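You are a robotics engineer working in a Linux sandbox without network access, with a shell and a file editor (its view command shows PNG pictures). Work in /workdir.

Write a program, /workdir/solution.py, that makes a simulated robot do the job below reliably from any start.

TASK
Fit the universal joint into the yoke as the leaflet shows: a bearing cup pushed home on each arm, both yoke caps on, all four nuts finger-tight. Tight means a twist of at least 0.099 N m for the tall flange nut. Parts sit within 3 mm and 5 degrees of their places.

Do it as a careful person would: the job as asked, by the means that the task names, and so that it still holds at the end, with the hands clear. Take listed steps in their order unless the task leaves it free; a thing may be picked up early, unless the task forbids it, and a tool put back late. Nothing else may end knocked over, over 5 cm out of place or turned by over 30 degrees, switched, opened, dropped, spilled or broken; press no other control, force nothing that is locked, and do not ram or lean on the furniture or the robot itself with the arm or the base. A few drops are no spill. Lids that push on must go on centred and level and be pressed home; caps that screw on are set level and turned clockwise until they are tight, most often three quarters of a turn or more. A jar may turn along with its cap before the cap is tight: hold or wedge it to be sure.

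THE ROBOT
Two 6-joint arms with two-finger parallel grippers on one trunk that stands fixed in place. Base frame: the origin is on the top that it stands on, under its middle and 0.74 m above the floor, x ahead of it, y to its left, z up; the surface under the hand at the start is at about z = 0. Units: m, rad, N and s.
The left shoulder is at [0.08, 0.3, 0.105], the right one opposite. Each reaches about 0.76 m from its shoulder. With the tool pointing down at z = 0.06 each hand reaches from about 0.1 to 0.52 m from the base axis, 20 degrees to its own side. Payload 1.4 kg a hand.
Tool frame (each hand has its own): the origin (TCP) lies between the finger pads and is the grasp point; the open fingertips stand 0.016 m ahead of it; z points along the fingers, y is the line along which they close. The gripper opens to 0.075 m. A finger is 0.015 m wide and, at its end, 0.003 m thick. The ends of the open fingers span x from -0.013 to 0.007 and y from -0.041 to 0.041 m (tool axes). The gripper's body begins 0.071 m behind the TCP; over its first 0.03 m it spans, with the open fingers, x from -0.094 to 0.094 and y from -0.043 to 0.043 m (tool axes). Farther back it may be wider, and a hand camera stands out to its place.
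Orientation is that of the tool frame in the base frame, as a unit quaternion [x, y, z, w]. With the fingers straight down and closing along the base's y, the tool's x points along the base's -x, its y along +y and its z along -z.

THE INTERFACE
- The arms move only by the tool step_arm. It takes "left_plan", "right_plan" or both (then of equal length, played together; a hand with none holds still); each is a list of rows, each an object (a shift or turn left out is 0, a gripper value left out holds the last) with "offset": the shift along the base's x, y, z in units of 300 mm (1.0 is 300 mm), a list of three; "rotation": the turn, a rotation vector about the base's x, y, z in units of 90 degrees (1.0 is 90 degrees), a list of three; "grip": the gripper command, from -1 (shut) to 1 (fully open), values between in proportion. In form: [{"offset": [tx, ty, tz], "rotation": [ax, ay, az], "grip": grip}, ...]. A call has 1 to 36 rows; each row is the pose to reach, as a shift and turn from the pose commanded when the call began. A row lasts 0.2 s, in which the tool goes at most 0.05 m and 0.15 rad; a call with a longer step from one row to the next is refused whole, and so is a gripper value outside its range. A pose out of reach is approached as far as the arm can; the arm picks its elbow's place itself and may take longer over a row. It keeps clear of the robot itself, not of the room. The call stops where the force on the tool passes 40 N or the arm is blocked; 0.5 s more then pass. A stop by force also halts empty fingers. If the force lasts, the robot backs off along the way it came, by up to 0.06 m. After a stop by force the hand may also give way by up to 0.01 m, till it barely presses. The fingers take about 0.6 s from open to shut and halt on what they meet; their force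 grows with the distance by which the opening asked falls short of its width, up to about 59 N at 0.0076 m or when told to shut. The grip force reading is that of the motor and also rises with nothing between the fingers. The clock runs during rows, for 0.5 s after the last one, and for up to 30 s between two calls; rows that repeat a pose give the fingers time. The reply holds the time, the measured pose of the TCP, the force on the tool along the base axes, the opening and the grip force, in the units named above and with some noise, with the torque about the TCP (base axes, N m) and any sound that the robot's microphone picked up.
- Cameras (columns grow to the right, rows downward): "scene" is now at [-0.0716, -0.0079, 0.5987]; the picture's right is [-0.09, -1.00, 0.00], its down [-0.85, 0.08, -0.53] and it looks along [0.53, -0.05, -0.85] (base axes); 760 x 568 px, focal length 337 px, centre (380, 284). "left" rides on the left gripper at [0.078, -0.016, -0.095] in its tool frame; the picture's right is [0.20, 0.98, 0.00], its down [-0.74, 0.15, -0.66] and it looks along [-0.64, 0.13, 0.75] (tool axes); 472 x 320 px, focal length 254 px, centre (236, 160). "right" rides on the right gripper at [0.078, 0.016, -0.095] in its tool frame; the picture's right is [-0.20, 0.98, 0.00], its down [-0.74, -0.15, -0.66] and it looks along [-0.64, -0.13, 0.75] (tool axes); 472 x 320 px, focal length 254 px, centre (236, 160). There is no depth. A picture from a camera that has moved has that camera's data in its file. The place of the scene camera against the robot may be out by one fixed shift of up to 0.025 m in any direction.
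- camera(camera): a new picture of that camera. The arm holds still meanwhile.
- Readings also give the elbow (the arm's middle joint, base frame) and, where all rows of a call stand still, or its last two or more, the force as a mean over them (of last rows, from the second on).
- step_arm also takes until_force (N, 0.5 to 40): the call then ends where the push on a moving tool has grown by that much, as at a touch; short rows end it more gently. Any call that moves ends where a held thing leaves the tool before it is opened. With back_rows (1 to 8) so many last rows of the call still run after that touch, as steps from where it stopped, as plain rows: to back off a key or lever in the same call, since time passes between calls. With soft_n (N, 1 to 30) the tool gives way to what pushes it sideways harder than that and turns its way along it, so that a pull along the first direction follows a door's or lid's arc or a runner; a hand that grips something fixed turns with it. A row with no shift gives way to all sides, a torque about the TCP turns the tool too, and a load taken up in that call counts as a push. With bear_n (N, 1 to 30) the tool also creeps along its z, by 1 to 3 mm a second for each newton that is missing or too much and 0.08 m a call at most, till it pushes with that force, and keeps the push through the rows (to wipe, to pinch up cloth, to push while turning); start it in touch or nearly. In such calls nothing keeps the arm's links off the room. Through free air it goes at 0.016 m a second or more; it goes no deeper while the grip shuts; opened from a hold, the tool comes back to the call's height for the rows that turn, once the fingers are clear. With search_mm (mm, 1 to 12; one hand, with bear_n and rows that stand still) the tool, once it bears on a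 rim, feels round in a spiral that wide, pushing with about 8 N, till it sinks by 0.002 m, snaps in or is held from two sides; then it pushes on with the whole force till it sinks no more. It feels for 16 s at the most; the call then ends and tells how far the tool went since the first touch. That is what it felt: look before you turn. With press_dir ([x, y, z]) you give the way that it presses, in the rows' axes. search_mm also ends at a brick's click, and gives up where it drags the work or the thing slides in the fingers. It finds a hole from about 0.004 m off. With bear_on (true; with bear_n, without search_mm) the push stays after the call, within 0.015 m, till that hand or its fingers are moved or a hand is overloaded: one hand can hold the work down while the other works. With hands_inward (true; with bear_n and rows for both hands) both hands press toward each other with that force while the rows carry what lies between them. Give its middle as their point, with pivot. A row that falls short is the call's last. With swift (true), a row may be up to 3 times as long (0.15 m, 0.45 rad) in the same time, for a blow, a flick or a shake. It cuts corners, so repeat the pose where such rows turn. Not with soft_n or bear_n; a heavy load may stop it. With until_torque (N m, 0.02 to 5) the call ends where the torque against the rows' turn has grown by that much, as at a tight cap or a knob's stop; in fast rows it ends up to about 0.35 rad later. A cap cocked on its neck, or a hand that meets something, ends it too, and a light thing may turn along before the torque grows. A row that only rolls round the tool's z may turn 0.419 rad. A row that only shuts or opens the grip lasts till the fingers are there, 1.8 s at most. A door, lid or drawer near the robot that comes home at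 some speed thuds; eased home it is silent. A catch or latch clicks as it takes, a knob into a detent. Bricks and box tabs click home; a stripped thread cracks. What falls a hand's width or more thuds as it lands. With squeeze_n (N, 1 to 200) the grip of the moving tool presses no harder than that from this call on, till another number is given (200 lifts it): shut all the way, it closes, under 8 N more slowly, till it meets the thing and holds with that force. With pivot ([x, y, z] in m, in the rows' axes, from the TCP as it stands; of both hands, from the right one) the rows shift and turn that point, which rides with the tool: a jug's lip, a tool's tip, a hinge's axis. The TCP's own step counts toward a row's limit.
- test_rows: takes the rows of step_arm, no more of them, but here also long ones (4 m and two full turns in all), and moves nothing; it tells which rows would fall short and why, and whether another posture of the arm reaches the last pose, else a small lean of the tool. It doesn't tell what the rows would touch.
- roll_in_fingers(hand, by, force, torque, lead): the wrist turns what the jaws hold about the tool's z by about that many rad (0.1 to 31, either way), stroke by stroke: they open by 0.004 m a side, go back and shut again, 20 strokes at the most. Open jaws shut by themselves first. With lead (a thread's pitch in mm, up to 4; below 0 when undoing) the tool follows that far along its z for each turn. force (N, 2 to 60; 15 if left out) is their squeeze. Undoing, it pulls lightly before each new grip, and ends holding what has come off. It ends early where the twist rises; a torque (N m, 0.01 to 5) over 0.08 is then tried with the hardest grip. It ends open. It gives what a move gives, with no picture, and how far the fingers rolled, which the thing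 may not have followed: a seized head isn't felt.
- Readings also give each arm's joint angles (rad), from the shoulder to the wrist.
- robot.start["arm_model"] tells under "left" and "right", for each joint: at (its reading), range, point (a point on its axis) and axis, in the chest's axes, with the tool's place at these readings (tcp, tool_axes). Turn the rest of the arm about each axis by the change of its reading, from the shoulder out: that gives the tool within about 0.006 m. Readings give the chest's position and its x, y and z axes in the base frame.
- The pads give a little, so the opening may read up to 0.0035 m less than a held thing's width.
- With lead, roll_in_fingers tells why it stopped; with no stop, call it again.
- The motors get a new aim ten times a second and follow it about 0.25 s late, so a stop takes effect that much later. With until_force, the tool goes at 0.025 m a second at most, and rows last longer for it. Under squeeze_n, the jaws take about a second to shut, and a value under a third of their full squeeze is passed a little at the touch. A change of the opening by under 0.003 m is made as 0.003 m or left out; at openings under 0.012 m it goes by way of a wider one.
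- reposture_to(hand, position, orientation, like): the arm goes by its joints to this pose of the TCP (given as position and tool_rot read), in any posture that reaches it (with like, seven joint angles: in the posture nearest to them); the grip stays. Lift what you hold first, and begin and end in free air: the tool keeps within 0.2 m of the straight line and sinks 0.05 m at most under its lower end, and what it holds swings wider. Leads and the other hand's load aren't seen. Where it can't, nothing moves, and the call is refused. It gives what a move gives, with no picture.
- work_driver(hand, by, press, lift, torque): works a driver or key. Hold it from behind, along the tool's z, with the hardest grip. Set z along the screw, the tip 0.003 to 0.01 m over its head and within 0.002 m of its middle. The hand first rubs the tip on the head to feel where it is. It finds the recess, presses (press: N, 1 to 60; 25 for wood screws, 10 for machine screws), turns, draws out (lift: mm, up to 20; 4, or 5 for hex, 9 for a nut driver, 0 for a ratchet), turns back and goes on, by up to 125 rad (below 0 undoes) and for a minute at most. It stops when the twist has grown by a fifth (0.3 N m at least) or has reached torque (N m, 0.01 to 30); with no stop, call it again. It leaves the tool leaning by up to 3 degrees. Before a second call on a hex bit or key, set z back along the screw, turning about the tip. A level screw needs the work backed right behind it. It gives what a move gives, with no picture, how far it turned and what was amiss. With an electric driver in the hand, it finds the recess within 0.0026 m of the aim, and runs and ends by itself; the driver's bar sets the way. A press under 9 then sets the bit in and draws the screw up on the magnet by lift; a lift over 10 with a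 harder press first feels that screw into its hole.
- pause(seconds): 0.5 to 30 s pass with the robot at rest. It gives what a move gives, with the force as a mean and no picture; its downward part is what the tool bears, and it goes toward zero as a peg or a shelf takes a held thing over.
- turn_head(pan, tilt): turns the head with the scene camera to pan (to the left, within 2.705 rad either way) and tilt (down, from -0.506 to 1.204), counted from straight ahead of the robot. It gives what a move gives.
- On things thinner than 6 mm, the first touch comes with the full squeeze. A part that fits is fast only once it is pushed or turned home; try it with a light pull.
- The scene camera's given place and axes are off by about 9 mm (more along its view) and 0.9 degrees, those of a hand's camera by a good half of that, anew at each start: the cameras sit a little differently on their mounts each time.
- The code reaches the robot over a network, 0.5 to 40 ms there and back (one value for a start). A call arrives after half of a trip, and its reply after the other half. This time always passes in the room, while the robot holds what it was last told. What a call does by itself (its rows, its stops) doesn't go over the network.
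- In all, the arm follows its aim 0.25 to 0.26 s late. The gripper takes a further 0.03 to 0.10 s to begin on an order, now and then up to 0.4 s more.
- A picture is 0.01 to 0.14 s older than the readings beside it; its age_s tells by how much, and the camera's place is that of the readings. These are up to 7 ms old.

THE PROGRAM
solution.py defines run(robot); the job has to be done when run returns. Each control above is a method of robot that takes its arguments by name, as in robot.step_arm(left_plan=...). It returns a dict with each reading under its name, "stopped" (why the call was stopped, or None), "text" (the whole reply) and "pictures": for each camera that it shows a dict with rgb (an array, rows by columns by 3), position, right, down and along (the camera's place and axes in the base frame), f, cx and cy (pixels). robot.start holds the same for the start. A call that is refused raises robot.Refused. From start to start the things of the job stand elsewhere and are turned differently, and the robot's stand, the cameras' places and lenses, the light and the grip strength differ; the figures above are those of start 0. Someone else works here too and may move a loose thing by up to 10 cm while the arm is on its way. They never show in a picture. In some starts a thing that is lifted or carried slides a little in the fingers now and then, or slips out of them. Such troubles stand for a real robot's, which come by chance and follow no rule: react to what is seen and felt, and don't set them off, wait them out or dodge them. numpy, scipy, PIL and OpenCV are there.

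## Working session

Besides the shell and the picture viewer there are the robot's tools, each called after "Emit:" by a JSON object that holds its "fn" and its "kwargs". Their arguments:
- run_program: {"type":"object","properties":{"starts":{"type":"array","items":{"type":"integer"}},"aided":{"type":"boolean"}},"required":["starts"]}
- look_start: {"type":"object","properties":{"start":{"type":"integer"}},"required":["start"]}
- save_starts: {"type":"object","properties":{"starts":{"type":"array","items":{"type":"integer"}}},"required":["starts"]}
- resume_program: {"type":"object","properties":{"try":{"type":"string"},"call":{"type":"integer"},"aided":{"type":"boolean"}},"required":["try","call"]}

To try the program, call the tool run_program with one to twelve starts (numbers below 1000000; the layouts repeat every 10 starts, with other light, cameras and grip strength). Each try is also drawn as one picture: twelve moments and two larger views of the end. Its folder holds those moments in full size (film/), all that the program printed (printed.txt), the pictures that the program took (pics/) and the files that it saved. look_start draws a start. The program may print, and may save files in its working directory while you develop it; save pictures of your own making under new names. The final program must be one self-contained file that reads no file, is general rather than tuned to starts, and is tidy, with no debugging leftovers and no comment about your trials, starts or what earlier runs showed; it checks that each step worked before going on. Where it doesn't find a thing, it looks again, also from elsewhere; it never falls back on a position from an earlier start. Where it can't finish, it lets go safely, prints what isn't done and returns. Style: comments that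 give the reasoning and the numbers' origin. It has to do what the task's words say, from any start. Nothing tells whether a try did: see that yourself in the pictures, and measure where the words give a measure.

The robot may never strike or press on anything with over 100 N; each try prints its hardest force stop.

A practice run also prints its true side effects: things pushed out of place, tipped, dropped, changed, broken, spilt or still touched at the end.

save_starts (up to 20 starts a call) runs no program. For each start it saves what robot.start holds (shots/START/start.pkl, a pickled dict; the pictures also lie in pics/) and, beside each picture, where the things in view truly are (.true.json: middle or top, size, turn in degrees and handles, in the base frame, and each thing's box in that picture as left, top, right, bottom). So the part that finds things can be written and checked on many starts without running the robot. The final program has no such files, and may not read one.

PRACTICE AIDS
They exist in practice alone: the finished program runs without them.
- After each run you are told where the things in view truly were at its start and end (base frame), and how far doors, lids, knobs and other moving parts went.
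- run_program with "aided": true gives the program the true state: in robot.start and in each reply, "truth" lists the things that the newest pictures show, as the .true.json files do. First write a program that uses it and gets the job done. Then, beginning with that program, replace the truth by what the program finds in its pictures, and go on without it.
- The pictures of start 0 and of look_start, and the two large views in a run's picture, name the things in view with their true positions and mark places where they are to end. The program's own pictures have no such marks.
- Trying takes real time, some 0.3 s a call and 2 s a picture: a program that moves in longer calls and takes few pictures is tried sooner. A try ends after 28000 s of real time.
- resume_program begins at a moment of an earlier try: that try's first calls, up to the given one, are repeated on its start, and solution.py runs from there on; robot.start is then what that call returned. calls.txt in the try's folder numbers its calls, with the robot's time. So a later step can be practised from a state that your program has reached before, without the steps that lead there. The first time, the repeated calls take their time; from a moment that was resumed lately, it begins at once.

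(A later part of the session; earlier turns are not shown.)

```bash
cd /workdir; cat src/plan.py
```

```text
# ---------------------------------------------------------------- room to move

class Room:
    """The arms among the things. One works at a time, while the other waits."""

    def __init__(self, hands, bench):
        self.hands, self.bench = hands, bench
        self.failures = []      # (hand, tool pose) where something went wrong

    def frame(self):
        """The robot's standing parts as rods (end, end, radius): the mast that leans back, and the arms' feet.

        They are 5 mm fuller than what the arm's own control keeps clear of, since it ends a move there.
        """
        middle = self.hands[0].chain.base - self.hands[0].told_base
        rods = [(middle, (0, 0, -10), (0, 0, 15), 66), (middle, (6, 0, 82), (-35, 0, 162), 34), (middle, (-111, 0, 0), (-132, 0, 700), 92)]
        for hand in self.hands:
            rods += [(hand.chain.base, (6, -76, 42), (6, 76, 42), 43), (hand.chain.base, (0, 0, 60), (0, 0, 105), 50)]
        return [(origin + np.array(a) * MM, origin + np.array(b) * MM, radius * MM) for origin, a, b, radius in rods]

    def outline(self):
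        """Balls that cover the robot in a picture, with a berth for what is not known of its pose."""
        balls = [(centre, radius + 0.025) for a, b, radius in self.frame() if b[2] < 0.2 for centre in np.linspace(a, b, 3)]
        for hand in self.hands:
            (centres,), radii = hand.balls(hand.joints)
            balls += zip(centres, radii + 0.04)
        return balls

    def clearance(self, hand, joints, width, load=None, without=None):
        """For each posture: the least distance of the arm, its fingers and a load (shape, pose in the hand)."""
        hinges, _, tools = hand.chain.hinges(np.reshape(joints, (-1, 6)))
        centres, radii = hand.balls(joints, width)
        skin = finger_points(width)
        if load:
            skin = np.vstack([skin, carry(load[1], load[0].corners[::1 + len(load[0].corners) // 60])])
        points = np.concatenate([carry_each(tools, skin), centres], 1)
        radii = np.r_[np.zeros(len(skin)), radii]
        room = self.bench.distance(points.reshape(-1, 3), without).reshape(points.shape[:2]) - radii
        some = np.r_[0:len(skin):5, len(skin):len(radii) - 4]       # not the upper arm, which starts in its own foot
        own = [segment_distance(points[:, some], a, b) - radius - radii[some] for a, b, radius in self.frame()]
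        some, shoulder, elbow = some[:-4], hinges[:, 1, None], hinges[:, 2, None]
        own += [segment_distance(points[:, some], shoulder, end) - radius - radii[some] for end, radius in ((shoulder, 0.053), (elbow, 0.038))]
        other = self.hands[hand is self.hands[0]]
        (theirs,), their_radii = other.balls(other.from_motors(other.home))
        other_arm = np.linalg.norm(centres[:, :, None] - theirs, axis=-1) - radii[len(skin):, None] - their_radii - 0.07
        return np.min([room.min(1), other_arm.min((1, 2))] + [distance.min(1) for distance in own], axis=0)

    def waiting_posture(self, hand):
        """A hand that starts near the yoke would be in the other's way: it waits turned outward, where there is room."""
        outward = np.sign(hand.chain.base[1]) * np.eye(6)[0]
        options = np.array([hand.motors + angle * DEG * outward for angle in range(0, 60, 10)])
        free = np.cumprod(self.clearance(hand, options, OPENING)[1:] > 0.012).sum()
        away = np.linalg.norm((hand.chain.tool(options) - self.bench.yoke)[:free + 1, :2, 3], axis=1)
        return options[np.minimum(away, 0.33).argmax()]

    def risk(self, hand, tools, widths, without=None, thorough=True):
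        """What speaks against each tool pose: 1 for a berth of 1.2 mm; infinite where it can't be taken."""
        joints = hand.chain.solve(tools)
        margin, widths = hand.margin(joints), np.broadcast_to(widths, np.shape(tools)[:-2])
        risk = np.where(margin > LIMIT_BERTH, 0.05 / np.maximum(margin, LIMIT_BERTH), np.inf)
        for width in np.unique(widths) if thorough else ():
            some = np.isfinite(risk) & (widths == width)
            if some.any():
                chunks = np.array_split(joints[some], 1 + some.sum() // 500)
                clear = np.concatenate([self.clearance(hand, chunk, width, without=without) for chunk in chunks])
                risk[some] += np.where(clear > 0.4 * MM, 1.2 * MM / np.maximum(clear, 0.4 * MM), np.inf)
        for failed, place in self.failures if thorough else ():
            apart = np.linalg.norm((np.asarray(tools) - place)[..., :3, :] * [0.06, 0.06, 0.06, 1], axis=(-1, -2))
            risk += 1.5 * (failed is hand) * np.exp(-(apart / 0.04) ** 2)
        return risk

    def route(self, hand, goal, width, load, berth):
        """Postures close together, and their clearances, from where the hand is to the goal; or None.

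        The shortest way through random postures near the straight one. A leg is only checked once a
        way uses it. Near the two ends it need not be clearer than they are.
        """
        start, chance = hand.joints, np.random.default_rng(len(self.failures))
        ends = hand.chain.tool(np.array([start, goal]))[:, :3, 3]
        ends_clear = self.clearance(hand, [start, goal], width, load)

        def spare(joints):
            clear = self.clearance(hand, joints, width, load)
            away = np.linalg.norm(hand.chain.tool(joints)[:, None, :3, 3] - ends, axis=-1)
            return clear, clear - np.minimum(berth, (ends_clear - MM + 0.12 * away).min(1))

        shares = np.clip(chance.uniform(-0.5, 1.5, (400, 1)), 0, 1)
        noise = chance.normal(size=(400, 6)) * [0.15, 0.35, 0.35, 0.3, 0.1, 0.15] * chance.uniform(0.1, 1.3, (400, 1))
        raised = hand.chain.solve([pose(z * EZ) @ hand.chain.tool(end) for end in (start, goal) for z in (0.02, 0.05, 0.09)])
        nodes = np.vstack([raised, start + shares * (goal - start) + noise])
        nodes = nodes[hand.margin(nodes) > LIMIT_BERTH]
        nodes = np.vstack([start, goal, nodes[spare(nodes)[1] > 0][:120]])
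        marks = np.c_[nodes * [0.2, 0.15, 0.12, 0.08, 0.08, 0.05], hand.chain.tool(nodes)[:, :3, 3]]
        lengths = np.linalg.norm(marks[:, None] - marks, axis=-1)
        costs, legs = lengths * (1 + 0.5 * lengths) + 0.08, {}
        for _ in range(400):
            total, before = dijkstra(costs, indices=1, return_predecessors=True)
            if not np.isfinite(total[0]):
                break
            a, way = 0, []
            while a != 1:
                b = before[a]
                if (a, b) not in legs:
                    joints = np.linspace(nodes[a], nodes[b], 2 + int(lengths[a, b] / 0.008))[1:]
                    clear, room = spare(joints)
                    if room.min() < 0:
                        costs[a, b] = costs[b, a] = 0       # no leg
                        break
                    legs[a, b] = joints, clear
                way.append(legs[a, b])
                a = b
            else:
                return tuple(np.concatenate(column) for column in zip(*way))
        return None

    def way(self, hand, goal, width, load):
        berth = 0.016 if hand.calibrated else 0.04
        way = self.route(hand, goal, width, load, berth) or self.route(hand, goal, width, load, berth / 2)
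        if way is None:
            raise Trouble("there is no clear way")
        return way

    def follow(self, hand, joints, clear):
        """Go along a way, slowly where things are near."""
        places, rows, last = hand.chain.tool(joints), [], hand.place
        for k in range(len(joints) - 1):
            step, pace = gap(last, places[k + 1]), np.clip(clear[max(k - 3, 0):k + 5].min(), 0.012, 0.042)
            if size(step[:3]) > pace or size(step[3:]) > 0.138:
                rows.append(joints[k])
                last = places[k]
        ending = hand.run(rows + [joints[-1]] * 2)
        if ending:
            raise Trouble(ending)

    def travel(self, hand, goal, width=None, load=None):
        """Go to a posture round all that is in the way. The fingers go to the width as soon as they have room for it."""
        def room_for_fingers(joints):
            return np.min([self.clearance(hand, joints, one) for one in np.linspace(hand.width, width, 5)], axis=0)

        if width is not None and abs(width - hand.width) > 2 * MM:
            if room_for_fingers(hand.joints)[0] < 5 * MM:
                joints, clear = self.way(hand, goal, hand.width, None)
                count = 1 + np.minimum(room_for_fingers(joints), 0.008).argmax()
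                self.follow(hand, joints[:count], clear[:count])
            hand.open_to(width)
        self.follow(hand, *self.way(hand, goal, hand.width, load))

    def views(self, hand, point, distances=(0.17, 0.21, 0.26)):
        """Tool poses whose camera has the point in the clear part of its picture, over the fingers; and costs.

        Near and steep views are best: in a flat one, things hide each other and seem to lie farther off.
        """
        ray = hand.mount[:3, :3] @ unit([0, -math.tan(16 * DEG), 1])
        options = grid(np.arange(0, 360, 20) * DEG, np.arange(-15, 46, 15) * DEG, np.arange(-40, 41, 20) * DEG, distances)
        axes = np.array([hanging(yaw, pitch) @ turn(lean * EX) for yaw, pitch, lean, _ in options])
        tools = np.array([pose(point - R @ (hand.mount[:3, 3] + ray * d), R) for R, d in zip(axes, options[:, 3])])
        costs = self.risk(hand, tools, OPENING, thorough=False) + 8 * (options[:, 3] - distances[0]) + 4 * (1 + (axes @ ray)[:, 2]) ** 2
        index = np.flatnonzero(np.isfinite(costs))
        if len(index):
            spare = self.clearance(hand, hand.chain.solve(tools[index]), OPENING) - (0.008 if hand.calibrated else 0.03)
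            costs[index] += np.where(spare > 0, 0.006 / np.maximum(spare, 1e-4), np.inf)
        return tools[np.isfinite(costs)], costs[np.isfinite(costs)]


# ---------------------------------------------------------------- choosing grasps

HOVER = pose(0.035 * EZ)        # from this far up a part is approached, and so far it is lifted
STOP_COST = 2.5                 # of putting a part down to take it anew
DEAD_COST = 25                  # of a stop from which no way goes on
SPARE, SLACK = 0.014, 0.006     # how much wider than a part the fingers open to take it, and to let it go


class Goal:
    """A place in the yoke. The part comes in against the way out, which is given in the seat's frame.

    Distances along it (mm): at lead the part is still free, within catch it stays when let go, and
    the hand lets go at one of the shorts. On the way in it sways by so many mm along the seat's axes.
    """

    def __init__(self, name, kind, seat, way_out, lead, catch, shorts, sway):
        self.name, self.kind, self.seat, self.way_out = name, kind, seat, np.array(way_out, float)
        self.lead, self.catch, self.shorts, self.sway = lead * MM, catch * MM, np.array(shorts) * MM, np.array(sway) * MM
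        self.thing, self.pushes, self.done = None, 0, False     # the part in this place, once there is one


class Choice:
    """A hand, its pose in the part's frame, and where the part is then: a pose, or a distance short of the seat."""

    def __init__(self, cost, hand=None, grasp=None, width=None, place=None, short=None):
        self.cost, self.hand, self.grasp, self.width, self.place, self.short = cost, hand, grasp, width, place, short


def cheapest(choices):
    return min(choices, key=lambda choice: choice.cost, default=Choice(np.inf))


class Planner:
    """The least risky way of a part to its seat: straight, or by stops on the bench where it is taken anew.

    Stops hand a part over to the other arm, turn it round, or turn it over.
    """

    def __init__(self, room, goal, seat):
        self.room, self.goal, self.kind, self.seat = room, goal, goal.kind, seat
        self.direct = {hand: self.seat_risks(hand, self.kind.grasps).min((0, 2)) for hand in room.hands}
        self.stops, self.ahead = None, self.direct      # for each hand and grasp, the cost still to come

    def risks(self, hand, grasps, place, moves, spare, **options):
        """Risks by move (a level one, of the part at this place), by grasp and by the part's symmetry."""
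        holds = place @ self.kind.symmetries @ grasps.poses[:, None]
        lowest = np.min(holds[..., 2, :] @ np.c_[finger_points(0), np.ones(2 * len(FINGER_SKIN))].T, axis=-1)
        slant = np.abs(holds[..., 2, 1])
        some = (holds[..., 2, 2] < -0.45) & (slant < 0.55) & (lowest > MM + slant * grasps.widths[:, None] / 2)
        widths = np.minimum(grasps.widths + spare, OPENING)[np.nonzero(some)[0]]
        table = np.full((len(moves),) + some.shape, np.inf, np.float32)
        table[:, some] = self.room.risk(hand, np.array(moves)[:, None] @ holds[some], widths, **options)
        return table + 2.5 * slant.astype(np.float32) + grasps.costs[:, None].astype(np.float32) / 2

    def seat_risks(self, hand, grasps):
        goal, out = self.goal, self.seat[:3, :3] @ self.goal.way_out
        risks = self.risks(hand, grasps, self.seat, [pose(out * d) for d in (*goal.shorts, goal.lead)], SLACK)
        on_the_way = np.maximum.accumulate(risks[::-1])[:0:-1]
        return on_the_way + 0.04 * goal.shorts[:, None, None] / MM + 0.4 * (not hand.calibrated)

    def bench_risks(self, hand, grasps, place, without=None):
        return self.risks(hand, grasps, place, [np.eye(4), HOVER], SPARE, without=without).max(0)

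    def pick(self, thing):
        """The grasp to begin with."""
        def best(hand):
            costs = risks[hand] + self.ahead[hand][:, None] + 0.4 * (not hand.calibrated)
            g, s = np.unravel_index(costs.argmin(), costs.shape)
            return Choice(costs[g, s], hand, self.kind.symmetries[s] @ grasps.poses[g], grasps.widths[g])

        grasps = self.kind.grasps
        risks = {hand: self.bench_risks(hand, grasps, thing.place, thing) for hand in self.room.hands}
        if cheapest(map(best, self.room.hands)).cost > STOP_COST + 2:
            self.consider_stops()
        return cheapest(map(best, self.room.hands))

    def consider_stops(self):
        """Clear spots near the yoke, with each rest and yaw; then the cost to come, over up to three stops."""
        if self.stops is not None:
            return
        bench, grasps = self.room.bench, self.kind.grasps
        spots = bench.cells[::12, ::12][(distance_from(bench.labels != GREEN) > self.kind.shape.reach + 0.022)[::12, ::12]]
        spots = spots[np.argsort(np.linalg.norm(spots - bench.yoke[:3, 3], axis=1))][:36] * [1, 1, 0]
        self.stops = [(rest, np.array([lying_at(spot, yaw) for spot in spots for yaw in np.arange(0, period, 30 * DEG)]))
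                      for rest, period in self.kind.rests if len(spots)]
        if not self.stops:
            return
        tables = {hand: [self.stop_risks(hand, grasps.tilted(tilt)) + 4 * abs(tilt) for tilt in self.kind.tilts]
                  for hand in self.room.hands}
        for _ in range(3):
            self.onward = np.min([(tables[hand][0] + self.ahead[hand]).min(1) for hand in tables], axis=0) + STOP_COST
            self.ahead = {hand: np.minimum(self.direct[hand], (np.min(tables[hand], 0) + self.onward[:, None]).min(0))
                          for hand in tables}

    def stop_risks(self, hand, grasps):
        """By stop and grasp, for reach alone."""
        return np.concatenate([self.risks(hand, grasps, rest, moves, SPARE, thorough=False).min(2) + 0.3
                               for rest, moves in self.stops])

    def put(self, hand, grasp, width, aside):
        """Where to bring a part that is held: to its seat, or to a stop. Aside: to a stop in any case."""
        held = Grasps([(grasp, round(width, 3), 0.0)])
        risks = self.seat_risks(hand, held)[:, 0]
        short, s = np.unravel_index(risks.argmin(), risks.shape)
        best = Choice(np.inf if aside else risks[short, s], hand, place=self.kind.symmetries[s], short=self.goal.shorts[short])
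        if best.cost > STOP_COST + 1.5:
            self.consider_stops()
        if not self.stops:
            return best
        places = np.concatenate([moves @ rest for rest, moves in self.stops])
        hopes = np.array([self.stop_risks(hand, held.tilted(tilt))[:, 0] + 4 * abs(tilt) for tilt in self.kind.tilts])
        hopes += np.minimum(self.onward, DEAD_COST)
        for tried, index in enumerate(np.argsort(hopes, axis=None)[:150]):     # now with all that stands near
            t, k = np.unravel_index(index, hopes.shape)
            if hopes[t, k] > best.cost - 0.5 - 0.05 * tried:
                break
            tilt = spin(self.kind.tilts[t] * grasp[:3, 1])
            risks = self.bench_risks(hand, held.tilted(self.kind.tilts[t]), places[k])[0] + 4 * abs(self.kind.tilts[t]) + STOP_COST
            if risks.min() < best.cost:
                cost = risks.min() + min(self.pick(Thing(self.kind, places[k])).cost, DEAD_COST)
                best = cheapest([best, Choice(cost, hand, place=places[k] @ self.kind.symmetries[risks.argmin()] @ tilt)])
        return best
```

```bash
cd /workdir; cat src/scout.py src/dbg.py; cat tools/x.sh tools/lg.sh tools/lib.py
```

```text
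# ---------------------------------------------------------------- finding things

SEARCH_RADIUS = 0.55        # round the yoke; what lies farther off belongs to the next work place


class Scout:
    """Finds things: first from the head, then from close by with a hand's camera."""

    def __init__(self, robot):
        self.link = Link(robot)
        self.hands = [Hand(self.link, side) for side in ("right", "left")]
        self.busy = None            # the hand that is not parked
        self.errand = None          # that hand, and the pose it was last sent to
        self.held = None            # the part in it; its place is the part's pose in the tool's frame
        self.visits = []            # (point, camera's place) of the close pictures of this search
        self.head_error, self.bench, self.room = np.eye(4), None, None

    # ---- from the head

    def head_picture(self, pan):
        self.link.do("turn_head", pan=pan, tilt=1.1)
        return Picture(self.link.do("camera", camera="scene")["pictures"]["scene"])

    def survey(self):
        """Find the yoke, take it to stand level on the bench, and map what is round it."""
        start = self.link.now["pictures"]
        pictures = [Picture(start["scene"]), self.head_picture(0.6), self.head_picture(-0.9)]
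        for picture in pictures + [Picture(start[hand.side]) for hand in self.hands]:
            seen = find_yoke(picture)
            if seen is not None:
                break
        else:
            raise Trouble("the yoke is nowhere to be seen")
        yoke = lying_at(seen[:3, 3] * [1, 1, 0], heading(seen[:3, 0]))
        if picture in pictures:
            self.head_error = inverse(picture.told) @ yoke @ inverse(seen) @ picture.told
        self.bench = Bench(yoke)
        self.room = Room(self.hands, self.bench)
        pictures = [self.levelled(picture) for picture in pictures]
        self.bench.find_leaflet(pictures, self.room.outline())
        self.bench.find_walls(pictures, self.room.outline())
        for picture in pictures[::-1]:
            self.bench.chart(picture)
        for hand in self.hands:
            hand.home = self.room.waiting_posture(hand)
            if size(hand.home - hand.motors) > DEG:
                hand.run([hand.home] * 2)

    def levelled(self, picture):
        """A head picture with its camera put where the yoke shows it to be."""
        yoke, picture.camera = self.bench.yoke, picture.told @ self.head_error
        match = picture.fit(single(YOKE), yoke, yoke, belief([8, 8, 3], [0.2, 0.2, 1]), self.bench.assembly()[1:],
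                            reaches=(8, 6, 4, 3, 2, 2))
        if match.share > 0.45:
            picture.camera = yoke @ inverse(match.place) @ picture.camera
        return picture

    def rescan(self, point):
        self.bench.chart(self.levelled(self.head_picture(float(np.clip(heading(point + 0.2 * EX), -1.2, 1.2)))))

    # ---- getting about

    def load(self):
        return self.held and (self.held.kind.shape, self.held.place)

    def carried(self, picture):
        return [(self.held.kind.shape, picture.tool @ self.held.place)] if self.held else []

    def park(self):
        if self.busy:
            self.room.travel(self.busy, self.busy.from_motors(self.busy.home), OPENING)
        self.busy = None

    def go(self, hand, tool, width=None):
        if hand is not self.busy:
            self.park()
        self.busy, self.errand, hand.play = hand, (hand, tool), np.zeros(6)
        joints = hand.chain.solve(tool)
        if hand.margin(joints) < 0:
            raise Trouble("the place is out of reach")
        self.room.travel(hand, joints, width, self.load())

    def views(self, hand, point, *distances, without=None):
        """Poses to look at a point from, their costs, and where the camera is in each."""
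        tools, costs = self.room.views(hand, point, *distances)
        eyes = (tools @ hand.mount)[:, :3, 3]
        for shape, place in self.bench.assembly(without) + self.bench.leaflet:
            costs += 3 * shape.hides(carry(inverse(place), point), carry(inverse(place), eyes), 0.002)
        way = np.abs(hand.chain.solve(tools) - hand.joints) @ [0.2, 0.1, 0.1, 0.1, 0.1, 0.15]
        return tools, costs + way + 0.5 * (hand is not self.busy) + 0.7 * (not hand.calibrated), eyes

    def calibrate(self, hand):
        """Sight the yoke from postures as unlike as may be, and fit the arm's errors to that."""
        yoke, tried, sightings, pictures = self.bench.yoke, [], [], []
        other = self.hands[hand is self.hands[0]]
        while len(sightings) < 6 and len(tried) < 12:
            tools, costs, _ = self.views(hand, carry(yoke, 0.04 * EZ), (0.22, 0.26, 0.3))
            if not len(tools):
                break
            joints = hand.chain.solve(tools)
            if tried:
                apart = np.linalg.norm((joints[:, None] - tried) * [2, 1, 1, 1, 1, 0.3], axis=-1)
                costs = 0.4 * costs - apart.min(1)
            tried.append(joints[costs.argmin()])
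            self.go(hand, tools[costs.argmin()], OPENING)
            picture = hand.look(mend_mount=len(tried) < 4)
            match = self.bench.sight(picture, yoke, rough=len(sightings) < 3)
            if match.share > 0.5:
                sightings.append((picture.motors, inverse(picture.camera) @ match.place))
                picture.camera = yoke @ inverse(sightings[-1][1])
                pictures.append(picture)
                misses = hand.calibrate(yoke, sightings, other if other.calibrated else None)
        if len(sightings) < 3 or np.median(misses) > 2 * MM:
            raise Trouble(f"the {hand.side} hand gets no clear sight of the yoke")
        hand.calibrated = True
        if not other.calibrated:
            other.chain.base = other.told_base + hand.chain.base - hand.told_base
        for picture in pictures:
            self.bench.chart(picture)

    def look(self, hand):
        """A hand's picture, tied to the yoke where enough of that shows from close by. Wrong fits stay under 0.6."""
        picture, yoke = hand.look(), self.bench.yoke
        picture.tied = False
        if size(picture.camera[:3, 3] - yoke[:3, 3]) < 0.33:
            expected = picture.tool @ inverse(hand.chain.tool(hand.joints - hand.play)) @ yoke      # by the motors alone
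            match = self.bench.sight(picture, expected, self.carried(picture))
            picture.tied = match.share > 0.62 and match.count > 40
            if picture.tied:
                hand.correct(picture, yoke, match.place)
        return picture

    def visit(self, point, without=None, across=None):
        """A close picture of a point from a side that is new, and across a direction; None if no hand gets there."""
        options = []
        for hand in self.hands:
            tools, costs, eyes = self.views(hand, point, without=without)
            for before, eye in self.visits:
                costs += 2 * (size(before - point) < 0.04) * np.exp(-((eyes - eye) ** 2).sum(1) / 0.1 ** 2)
            if across is not None:
                costs += 3 * (unit(eyes - point) @ across) ** 2
            options += [Choice(cost, hand, place=tool) for cost, tool in zip(costs, tools)]
        best = cheapest(options)
        if best.hand and not best.hand.calibrated:
            self.calibrate(best.hand)
            return self.visit(point, without, across)
        self.visits.append((point, (best.place @ best.hand.mount)[:3, 3] if best.hand else point))
        if best.hand is None:
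            return None
        self.go(best.hand, best.place, OPENING)
        return self.look(best.hand)

    # ---- searching

    def doubt(self, points):
        """What speaks against looking at each point: its distance from the yoke, and earlier looks."""
        away = np.linalg.norm(points[..., :2] - self.bench.yoke[:2, 3], axis=-1)
        before = sum(np.exp(-((points - point)[..., :2] ** 2).sum(-1) / 0.03 ** 2) for point, _ in self.visits)
        return np.where(away < SEARCH_RADIUS, 1.5 * away + 1.5 * before, np.inf)

    def find(self, kind, hint):
        """A loose part of this kind. The likeliest blobs come first, then a look from the head, then what was hidden."""
        bench, self.visits = self.bench, []
        for attempt in range(30):
            known = [thing for thing in bench.loose if thing.kind is kind]
            if known:
                return min(known, key=lambda thing: size(thing.place[:3, 3] - hint))
            if attempt % 4 == 2:
                self.rescan(hint)
            if attempt == 18:
                bench.forget(bench.yoke[:3, 3], SEARCH_RADIUS)
            glimpses = [(misfit + self.doubt(point), point) for point, misfit in bench.glimpses(kind)]
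            cost, point = min(glimpses, key=lambda entry: entry[0], default=(np.inf, None))
            if cost > 1.9 + 0.1 * attempt:
                hidden = bench.hiding_places()
                if not len(hidden):
                    continue
                point = hidden[np.argmin(self.doubt(hidden) + 3 * np.linalg.norm(hidden - hint, axis=1))]
            picture = self.visit(point)
            if picture is not None:
                self.take_in(picture, point)
        raise DeadEnd(f"no {kind.name} is to be found")

    def take_in(self, picture, point):
        """Chart a close picture and name the blob that is nearest to the point."""
        self.bench.chart(picture)
        blobs = [middle for middle, _ in self.bench.glimpses(NUTS) if size((middle - point)[:2]) < 0.04]
        thing = self.bench.identify(picture, min(blobs, key=lambda middle: size(middle - point), default=point))
        if thing:
            self.bench.enter(thing)


# ---- development only: logs, overlays, checkpoints
import time as _time, traceback as _tb, builtins as _bi
class _P(_pk.Pickler):
    def persistent_id(s,o):
        if o is s.robot: return ('robot',)
        if isinstance(o,type) and globals().get(o.__name__) is o and o.__module__==__name__: return ('g',o.__name__)
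        if isinstance(o,(Shape,Kind)):
            for k in ('YOKE','SPIDER','CUP','CAP','NUT','CRADLE','LEAFLET','SPIDERS','CUPS','CAPS','NUTS'):
                if globals()[k] is o: return ('g',k)
            for k,v in FINGERS.items():
                if v is o: return ('f',k)
class _U(_pk.Unpickler):
    def persistent_load(s,i): return s.robot if i[0]=='robot' else globals()[i[1]] if i[0]=='g' else FINGERS[i[1]]
CALLS=[0];_F=[None];_T0=_time.time();_cur=[None]
_out=open('log.txt','w')
def log(*a): _bi.print(f'[{CALLS[0]}]',*a,file=_out,flush=True)
def print(*a): log('PRINT',*a); _bi.print(*a)
def keep(f):
    import gzip
    f.link.rgb=f.link.shot=None; pl,f.planner=f.planner,None; pics=f.link.now.pop('pictures',None); cells=f.bench.cells; f.bench.cells=None; lay=f.bench.layers; f.bench.layers=None
    with gzip.open(f'ck_{CALLS[0]:04d}.pkl','wb') as o:
        p=_P(o);p.robot=f.link.robot;p.dump((CALLS[0],f))
    f.planner=pl; f.bench.cells=cells; f.bench.layers=lay
    if pics: f.link.now['pictures']=pics
def restore(path,robot):
    import gzip
    with gzip.open(path,'rb') as o:
        u=_U(o);u.robot=robot;CALLS[0],f=u.load()
    f.bench.cells=Bench(f.bench.yoke).cells; f.bench.refresh(); _F[0]=f
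    if not hasattr(f.bench,'firm'):
        f.bench.firm=[g.thing for g in f.goals if g.done and g.kind in (CAPS,NUTS)]
        for g in f.goals:
            if g.done and g.kind is CAPS: g.thing.place=g.seat
    return f
def _name(sh): return next((k for k in ('YOKE','SPIDER','CUP','CAP','NUT') if globals()[k] is sh),'fingers')
def _flush():
    c=_cur[0]
    if c is None: return
    n,pic,rgb,fits,tag=c; _cur[0]=None
    items=[(sh,pic.camera@T) for sh,(T,m) in fits.items()]
    im=draw(pic,items,2,rgb=rgb); cv2.putText(im,f'{n} {tag} '+' '.join(f'{_name(sh)[:3]}{m.share:.2f}' for sh,(T,m) in fits.items()),(3,20),0,0.8,(255,255,0),2)
    cv2.imwrite(f'd{n:04d}.jpg',im[:,:,::-1],[1,88])
_do=Link.do;_tag=['']
def _logged(self,control,**k):
    r=_do(self,control,**k);CALLS[0]+=1
    if control=='camera': self.shot=dict(r['pictures'][k['camera']]); self.rgb=self.shot['rgb']
    else:
        extra=[l for l in r['text'].split('\n') if l and not l.startswith(('left_','right_','chest','head','t:','left joints allow','right joints allow','stops so far'))]
        if extra or r['stopped']: log('   ',control,r['stopped'],extra)
    return r
Link.do=_logged
_look=Hand.look
def _look2(self,*a,**k):
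    _flush(); pic=_look(self,*a,**k); _cur[0]=(CALLS[0],pic,self.link.rgb,{},self.side[0]+' '+_tag[0])
    with open(f'p{CALLS[0]:04d}.pkl','wb') as o: _pk.dump(dict(side=self.side,camera=pic.camera,tool=pic.tool,mount=self.mount,width=self.width,tint=pic.bench_tint,truth=self.link.now.get('truth'),motors=pic.motors,shot={**self.link.shot,'rgb':cv2.imencode('.png',self.link.rgb)[1]}),o)
    return pic
Hand.look=_look2
_fit=Picture.fit
def _fit2(self,pieces,start,expected,*a,**k):
    m=_fit(self,pieces,start,expected,*a,**k); c=_cur[0]
    if c and c[1] is self and pieces[0][0] not in FINGERS.values():
        sh=pieces[0][0]
        if sh not in c[3] or m.share>c[3][sh][1].share: c[3][sh]=(inverse(self.camera)@m.place,m)
        if _tag[0] not in ('take_in','confirm') or sh is YOKE:
            e=AXIS if sh is YOKE else np.eye(4)
            if not(sh is YOKE and _tag[0]=='calibrate'): log(f'      fit {_name(sh)} {m.share:.2f} n{m.count}',g6(expected@e,m.place@e))
    return m
Picture.fit=_fit2
_LAY={0:(0.225,-0.12),1:(0.225,-0.12),2:(0.274,-0.095),3:(0.227,-0.193),4:(0.275,-0.045),5:(0.275,-0.045),7:(0.275,-0.045),8:(0.275,-0.045),6:(0.225,-0.195),9:(0.275,-0.145)}
def _shift(f):
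    y=f.bench.yoke[:2,3]; return np.r_[y-min(map(np.array,_LAY.values()),key=lambda p:size(p-y)),0]
def true_near(f,name,p):
    ts=[t for t in f.link.now.get('truth') or [] if t['name'].endswith(name)]
    if not ts: return ''
    t=min(ts,key=lambda t:size(t['centre']+_shift(f)-p))
    return f"truth {fmt((t['centre']+_shift(f)-p)*1e3,0)} y{t['yaw']} t{t['tilt']}"
def yo(T): return p6(inverse(_F[0].bench.yoke)@T)
def _d(x):
    if isinstance(x,Hand): return x.side
    if isinstance(x,Goal): return x.name
    if isinstance(x,Kind): return x.name
    if isinstance(x,Thing): return f'{x.kind.name}{p6(x.place)} '+true_near(_F[0],x.kind.name,x.place[:3,3])
    if isinstance(x,Choice): return f'Choice({x.cost:.1f} {x.hand and x.hand.side} w={x.width} short={x.short} '+(f'grasp{p6(x.grasp)}' if x.grasp is not None else '')+(f' place{p6(x.place)}' if x.place is not None else '')+')'
    if isinstance(x,np.ndarray): return p6(x) if x.shape==(4,4) else fmt(x*1e3) if x.size<=12 else 'array'
    if isinstance(x,float): return f'{x:.4f}'
    return '' if isinstance(x,(Picture,list)) or x is None else str(x)
def trace(cls,name,tag=False,after=None,before=None,args=True):
    old=getattr(cls,name)
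    def new(self,*a,**k):
        t=_time.process_time(); was=_tag[0]
        if before: before(self,*a)
        if tag: _tag[0]=name; log(f'> {name}',*map(_d,a),f't={_F[0].link.now["t"]} real={_time.time()-_T0:.0f}')
        try: r=old(self,*a,**k)
        finally: _tag[0]=was
        if not tag: log(f'   {name}',*(map(_d,a) if args else ()),'->',_d(r),f'({_time.process_time()-t:.1f}s)',after(self,r,*a) if after else '')
        elif after: log(f'< {name}',after(self,r,*a))
        return r
    setattr(cls,name,new)
def _state(h,*a): return f'at{p6(h.place)} w={h.width*1e3:.1f} g={h.reading("gripper_force")} F={h.reading("ft_force")} M={h.reading("torque")}'
def _map(f,*a): cv2.imwrite(f'm{CALLS[0]:04d}.png',mapimg(f.bench)[0:660,50:950,::-1]); return ''
for _n in ('pick','put','finish'): trace(Fitter,_n,True,before=lambda f,*a:keep(f))
for _n in ('insert','put_down','push','screw','check','visit','rescan','park','achieve','line_up'): trace(Fitter,_n,True)
trace(Fitter,'work_in',True,after=lambda f,r,*a:_d(r))
trace(Fitter,'survey',True,after=lambda f,r:_map(f)+p6(f.bench.yoke)+' leaflet '+' '.join(p6(T) for _,T in f.bench.leaflet))
trace(Fitter,'take_in',True,after=_map);trace(Fitter,'confirm',True)
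trace(Fitter,'calibrate',True,after=lambda f,r,h:_map(f)+f'errors {fmt(h.errors/DEG)} base {fmt((h.chain.base-h.told_base)*1e3)} true {fmt(_shift(f)*1e3)} mount {g6(h.told_mount,h.mount)} {h.mount_share:.2f}')
trace(Bench,'identify');trace(Planner,'pick');trace(Planner,'put',args=False);trace(Fitter,'find')
def _merit(cls,name,fn):
    old=getattr(cls,name)
    def new(*a,**k):
        r=old(*a,**k); fn(r,*a); return r
    setattr(cls,name,new)
_merit(Bench,'locate',lambda r,*a:_tag[0]=='pick' and log(f'      locate merit {r[0]:.2f}'))
_merit(Picture,'shows_through',lambda r,pic,sh,T,others:log(f'      through {r:.2f} score {pic.slide(pic.template(single(sh),T,others),0)[0]:.2f} along {abs(unit((T-pic.camera)[:3,3])@_F[0].way_out):.2f}'))
trace(Fitter,'relocate',args=False,after=lambda f,r,pic,t,*a:true_near(f,t.kind.name,r[:3,3]))
def _rel(f,T): return fmt(((T-f.seat)[:3,3]@f.seat[:3,:3])*1e3)
trace(Fitter,'watch',args=False,after=lambda f,r:f'{"" if r.tied else "UNTIED "}held{g6(f.taken,f.held.place)} off seat{_rel(f,r.tool@f.held.place)} '+true_near(f,f.held.kind.name,(r.tool@f.held.place)[:3,3]))
trace(Fitter,'measure',args=False,after=lambda f,r,*a:('' if r is None else f'off seat{_rel(f,r)} ')+true_near(f,f.goal.kind.name,(f.seat if r is None else r)[:3,3]))
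trace(Hand,'glide',args=False,after=lambda h,r,*a:f'miss{g6(a[-1],h.place)} '+_state(h))
trace(Hand,'open_to',after=_state);trace(Hand,'press',args=False,after=lambda h,r,*a:f'{size(a[1]):.1f}N miss{g6(a[0],h.place)} '+_state(h))
trace(Room,'travel',args=False,after=lambda s,r,h,q,*a:f'{h.side} miss{g6(h.chain.tool(q),h.place)} q={fmt(h.joints/DEG,0)} '+_state(h))
_run0=Hand.run
def _run2(h,*a,**k):
    q=h.joints; r=_run0(h,*a,**k)
    if 'until_torque' in k: log(f'   turn {r} by {(h.joints[5]-q[5])/DEG:.0f}',_state(h))
    return r
Hand.run=_run2
_init=Fitter.__init__
def _init2(f,robot):
    if RESUME: f.__dict__.update(restore(RESUME,robot).__dict__); f.link.now.update(robot.start)
    else: _init(f,robot)
    _F[0]=f
Fitter.__init__=_init2
_achieve=Fitter.achieve
def _achieve2(f,g):
    if f.goals.index(g)>=UNTIL: raise Trouble('enough')
    _achieve(f,g)
Fitter.achieve=_achieve2
_run=run
def run(robot):
    try: _run(robot)
    except Exception: print(_tb.format_exc())
    _flush(); log('end t',_F[0].link.now['t'],f'real {_time.time()-_T0:.0f} cpu {_time.process_time():.0f}')
#!/bin/bash
# x.sh [until] [checkpoint] -> development build ; x.sh final -> clean build
cd /workdir; M="src/geo.py src/parts.py src/vision.py src/kinds.py src/arm.py src/bench.py src/plan.py src/scout.py src/job.py"
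if [ "$1" = final ]; then tools/mk.sh $M; exit; fi
echo -e "\nUNTIL=${1:-99};RESUME='${2:+/workdir/$2}'" > v/cfg.py
tools/mk.sh $M src/draw.py v/cfg.py src/dbg.py $3
#!/bin/bash
# lg.sh RUNDIR lo hi [pattern to drop]
grep -v "${4:-^\[[0-9]*\]       fit}" /workdir/runs/$1*/log.txt | grep -v "step_arm None ..stops so far[^,]*,[^,]*$" | sed 's/ at\[[^]]*\]//' | awk -F'[][]' -v a=$2 -v b=$3 '$2>=a && $2<=b' | cut -c1-${W:-190}
exec(open('/workdir/tools/env.py').read())
from PIL import Image
def rundir(n):
    r=str(n).split('_'); return glob.glob(f'/workdir/runs/{int(r[0]):03d}_start'+(r[1] if r[1:] else '*'))[0]
def shot(d,n,side=None):
    f=glob.glob(f'{d}/pics/{n:03d}_{side or "*"}.png')[0]; j=json.load(open(f[:-4]+'.json')); j['rgb']=np.array(Image.open(f).convert('RGB')); return j
def handpic(d,n):
    m=pickle.load(open(f'{d}/p{n:04d}.pkl','rb')); m['shot']['rgb']=cv2.imdecode(m['shot']['rgb'],1); p=Picture(m['shot'],m['tint']); p.rgb=m['shot']['rgb']; p.motors=m['motors']; p.camera=m['camera']; p.tool=m['tool']
    p.in_front=[(FINGERS[s],inverse(m['mount'])@pose(s*m['width']/2*EY)) for s in (1,-1)]; p.meta=m; return p
import gzip
class _R: Refused=KeyError
class _U(pickle.Unpickler):
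    def persistent_load(s,i): return _R() if i[0]=='robot' else globals()[i[1]] if i[0]=='g' else FINGERS[i[1]]
def ck(d,n):
    _,f=_U(gzip.open(f'{d}/ck_{n:04d}.pkl')).load(); f.bench.cells=Bench(f.bench.yoke).cells; f.bench.refresh(); return f
```

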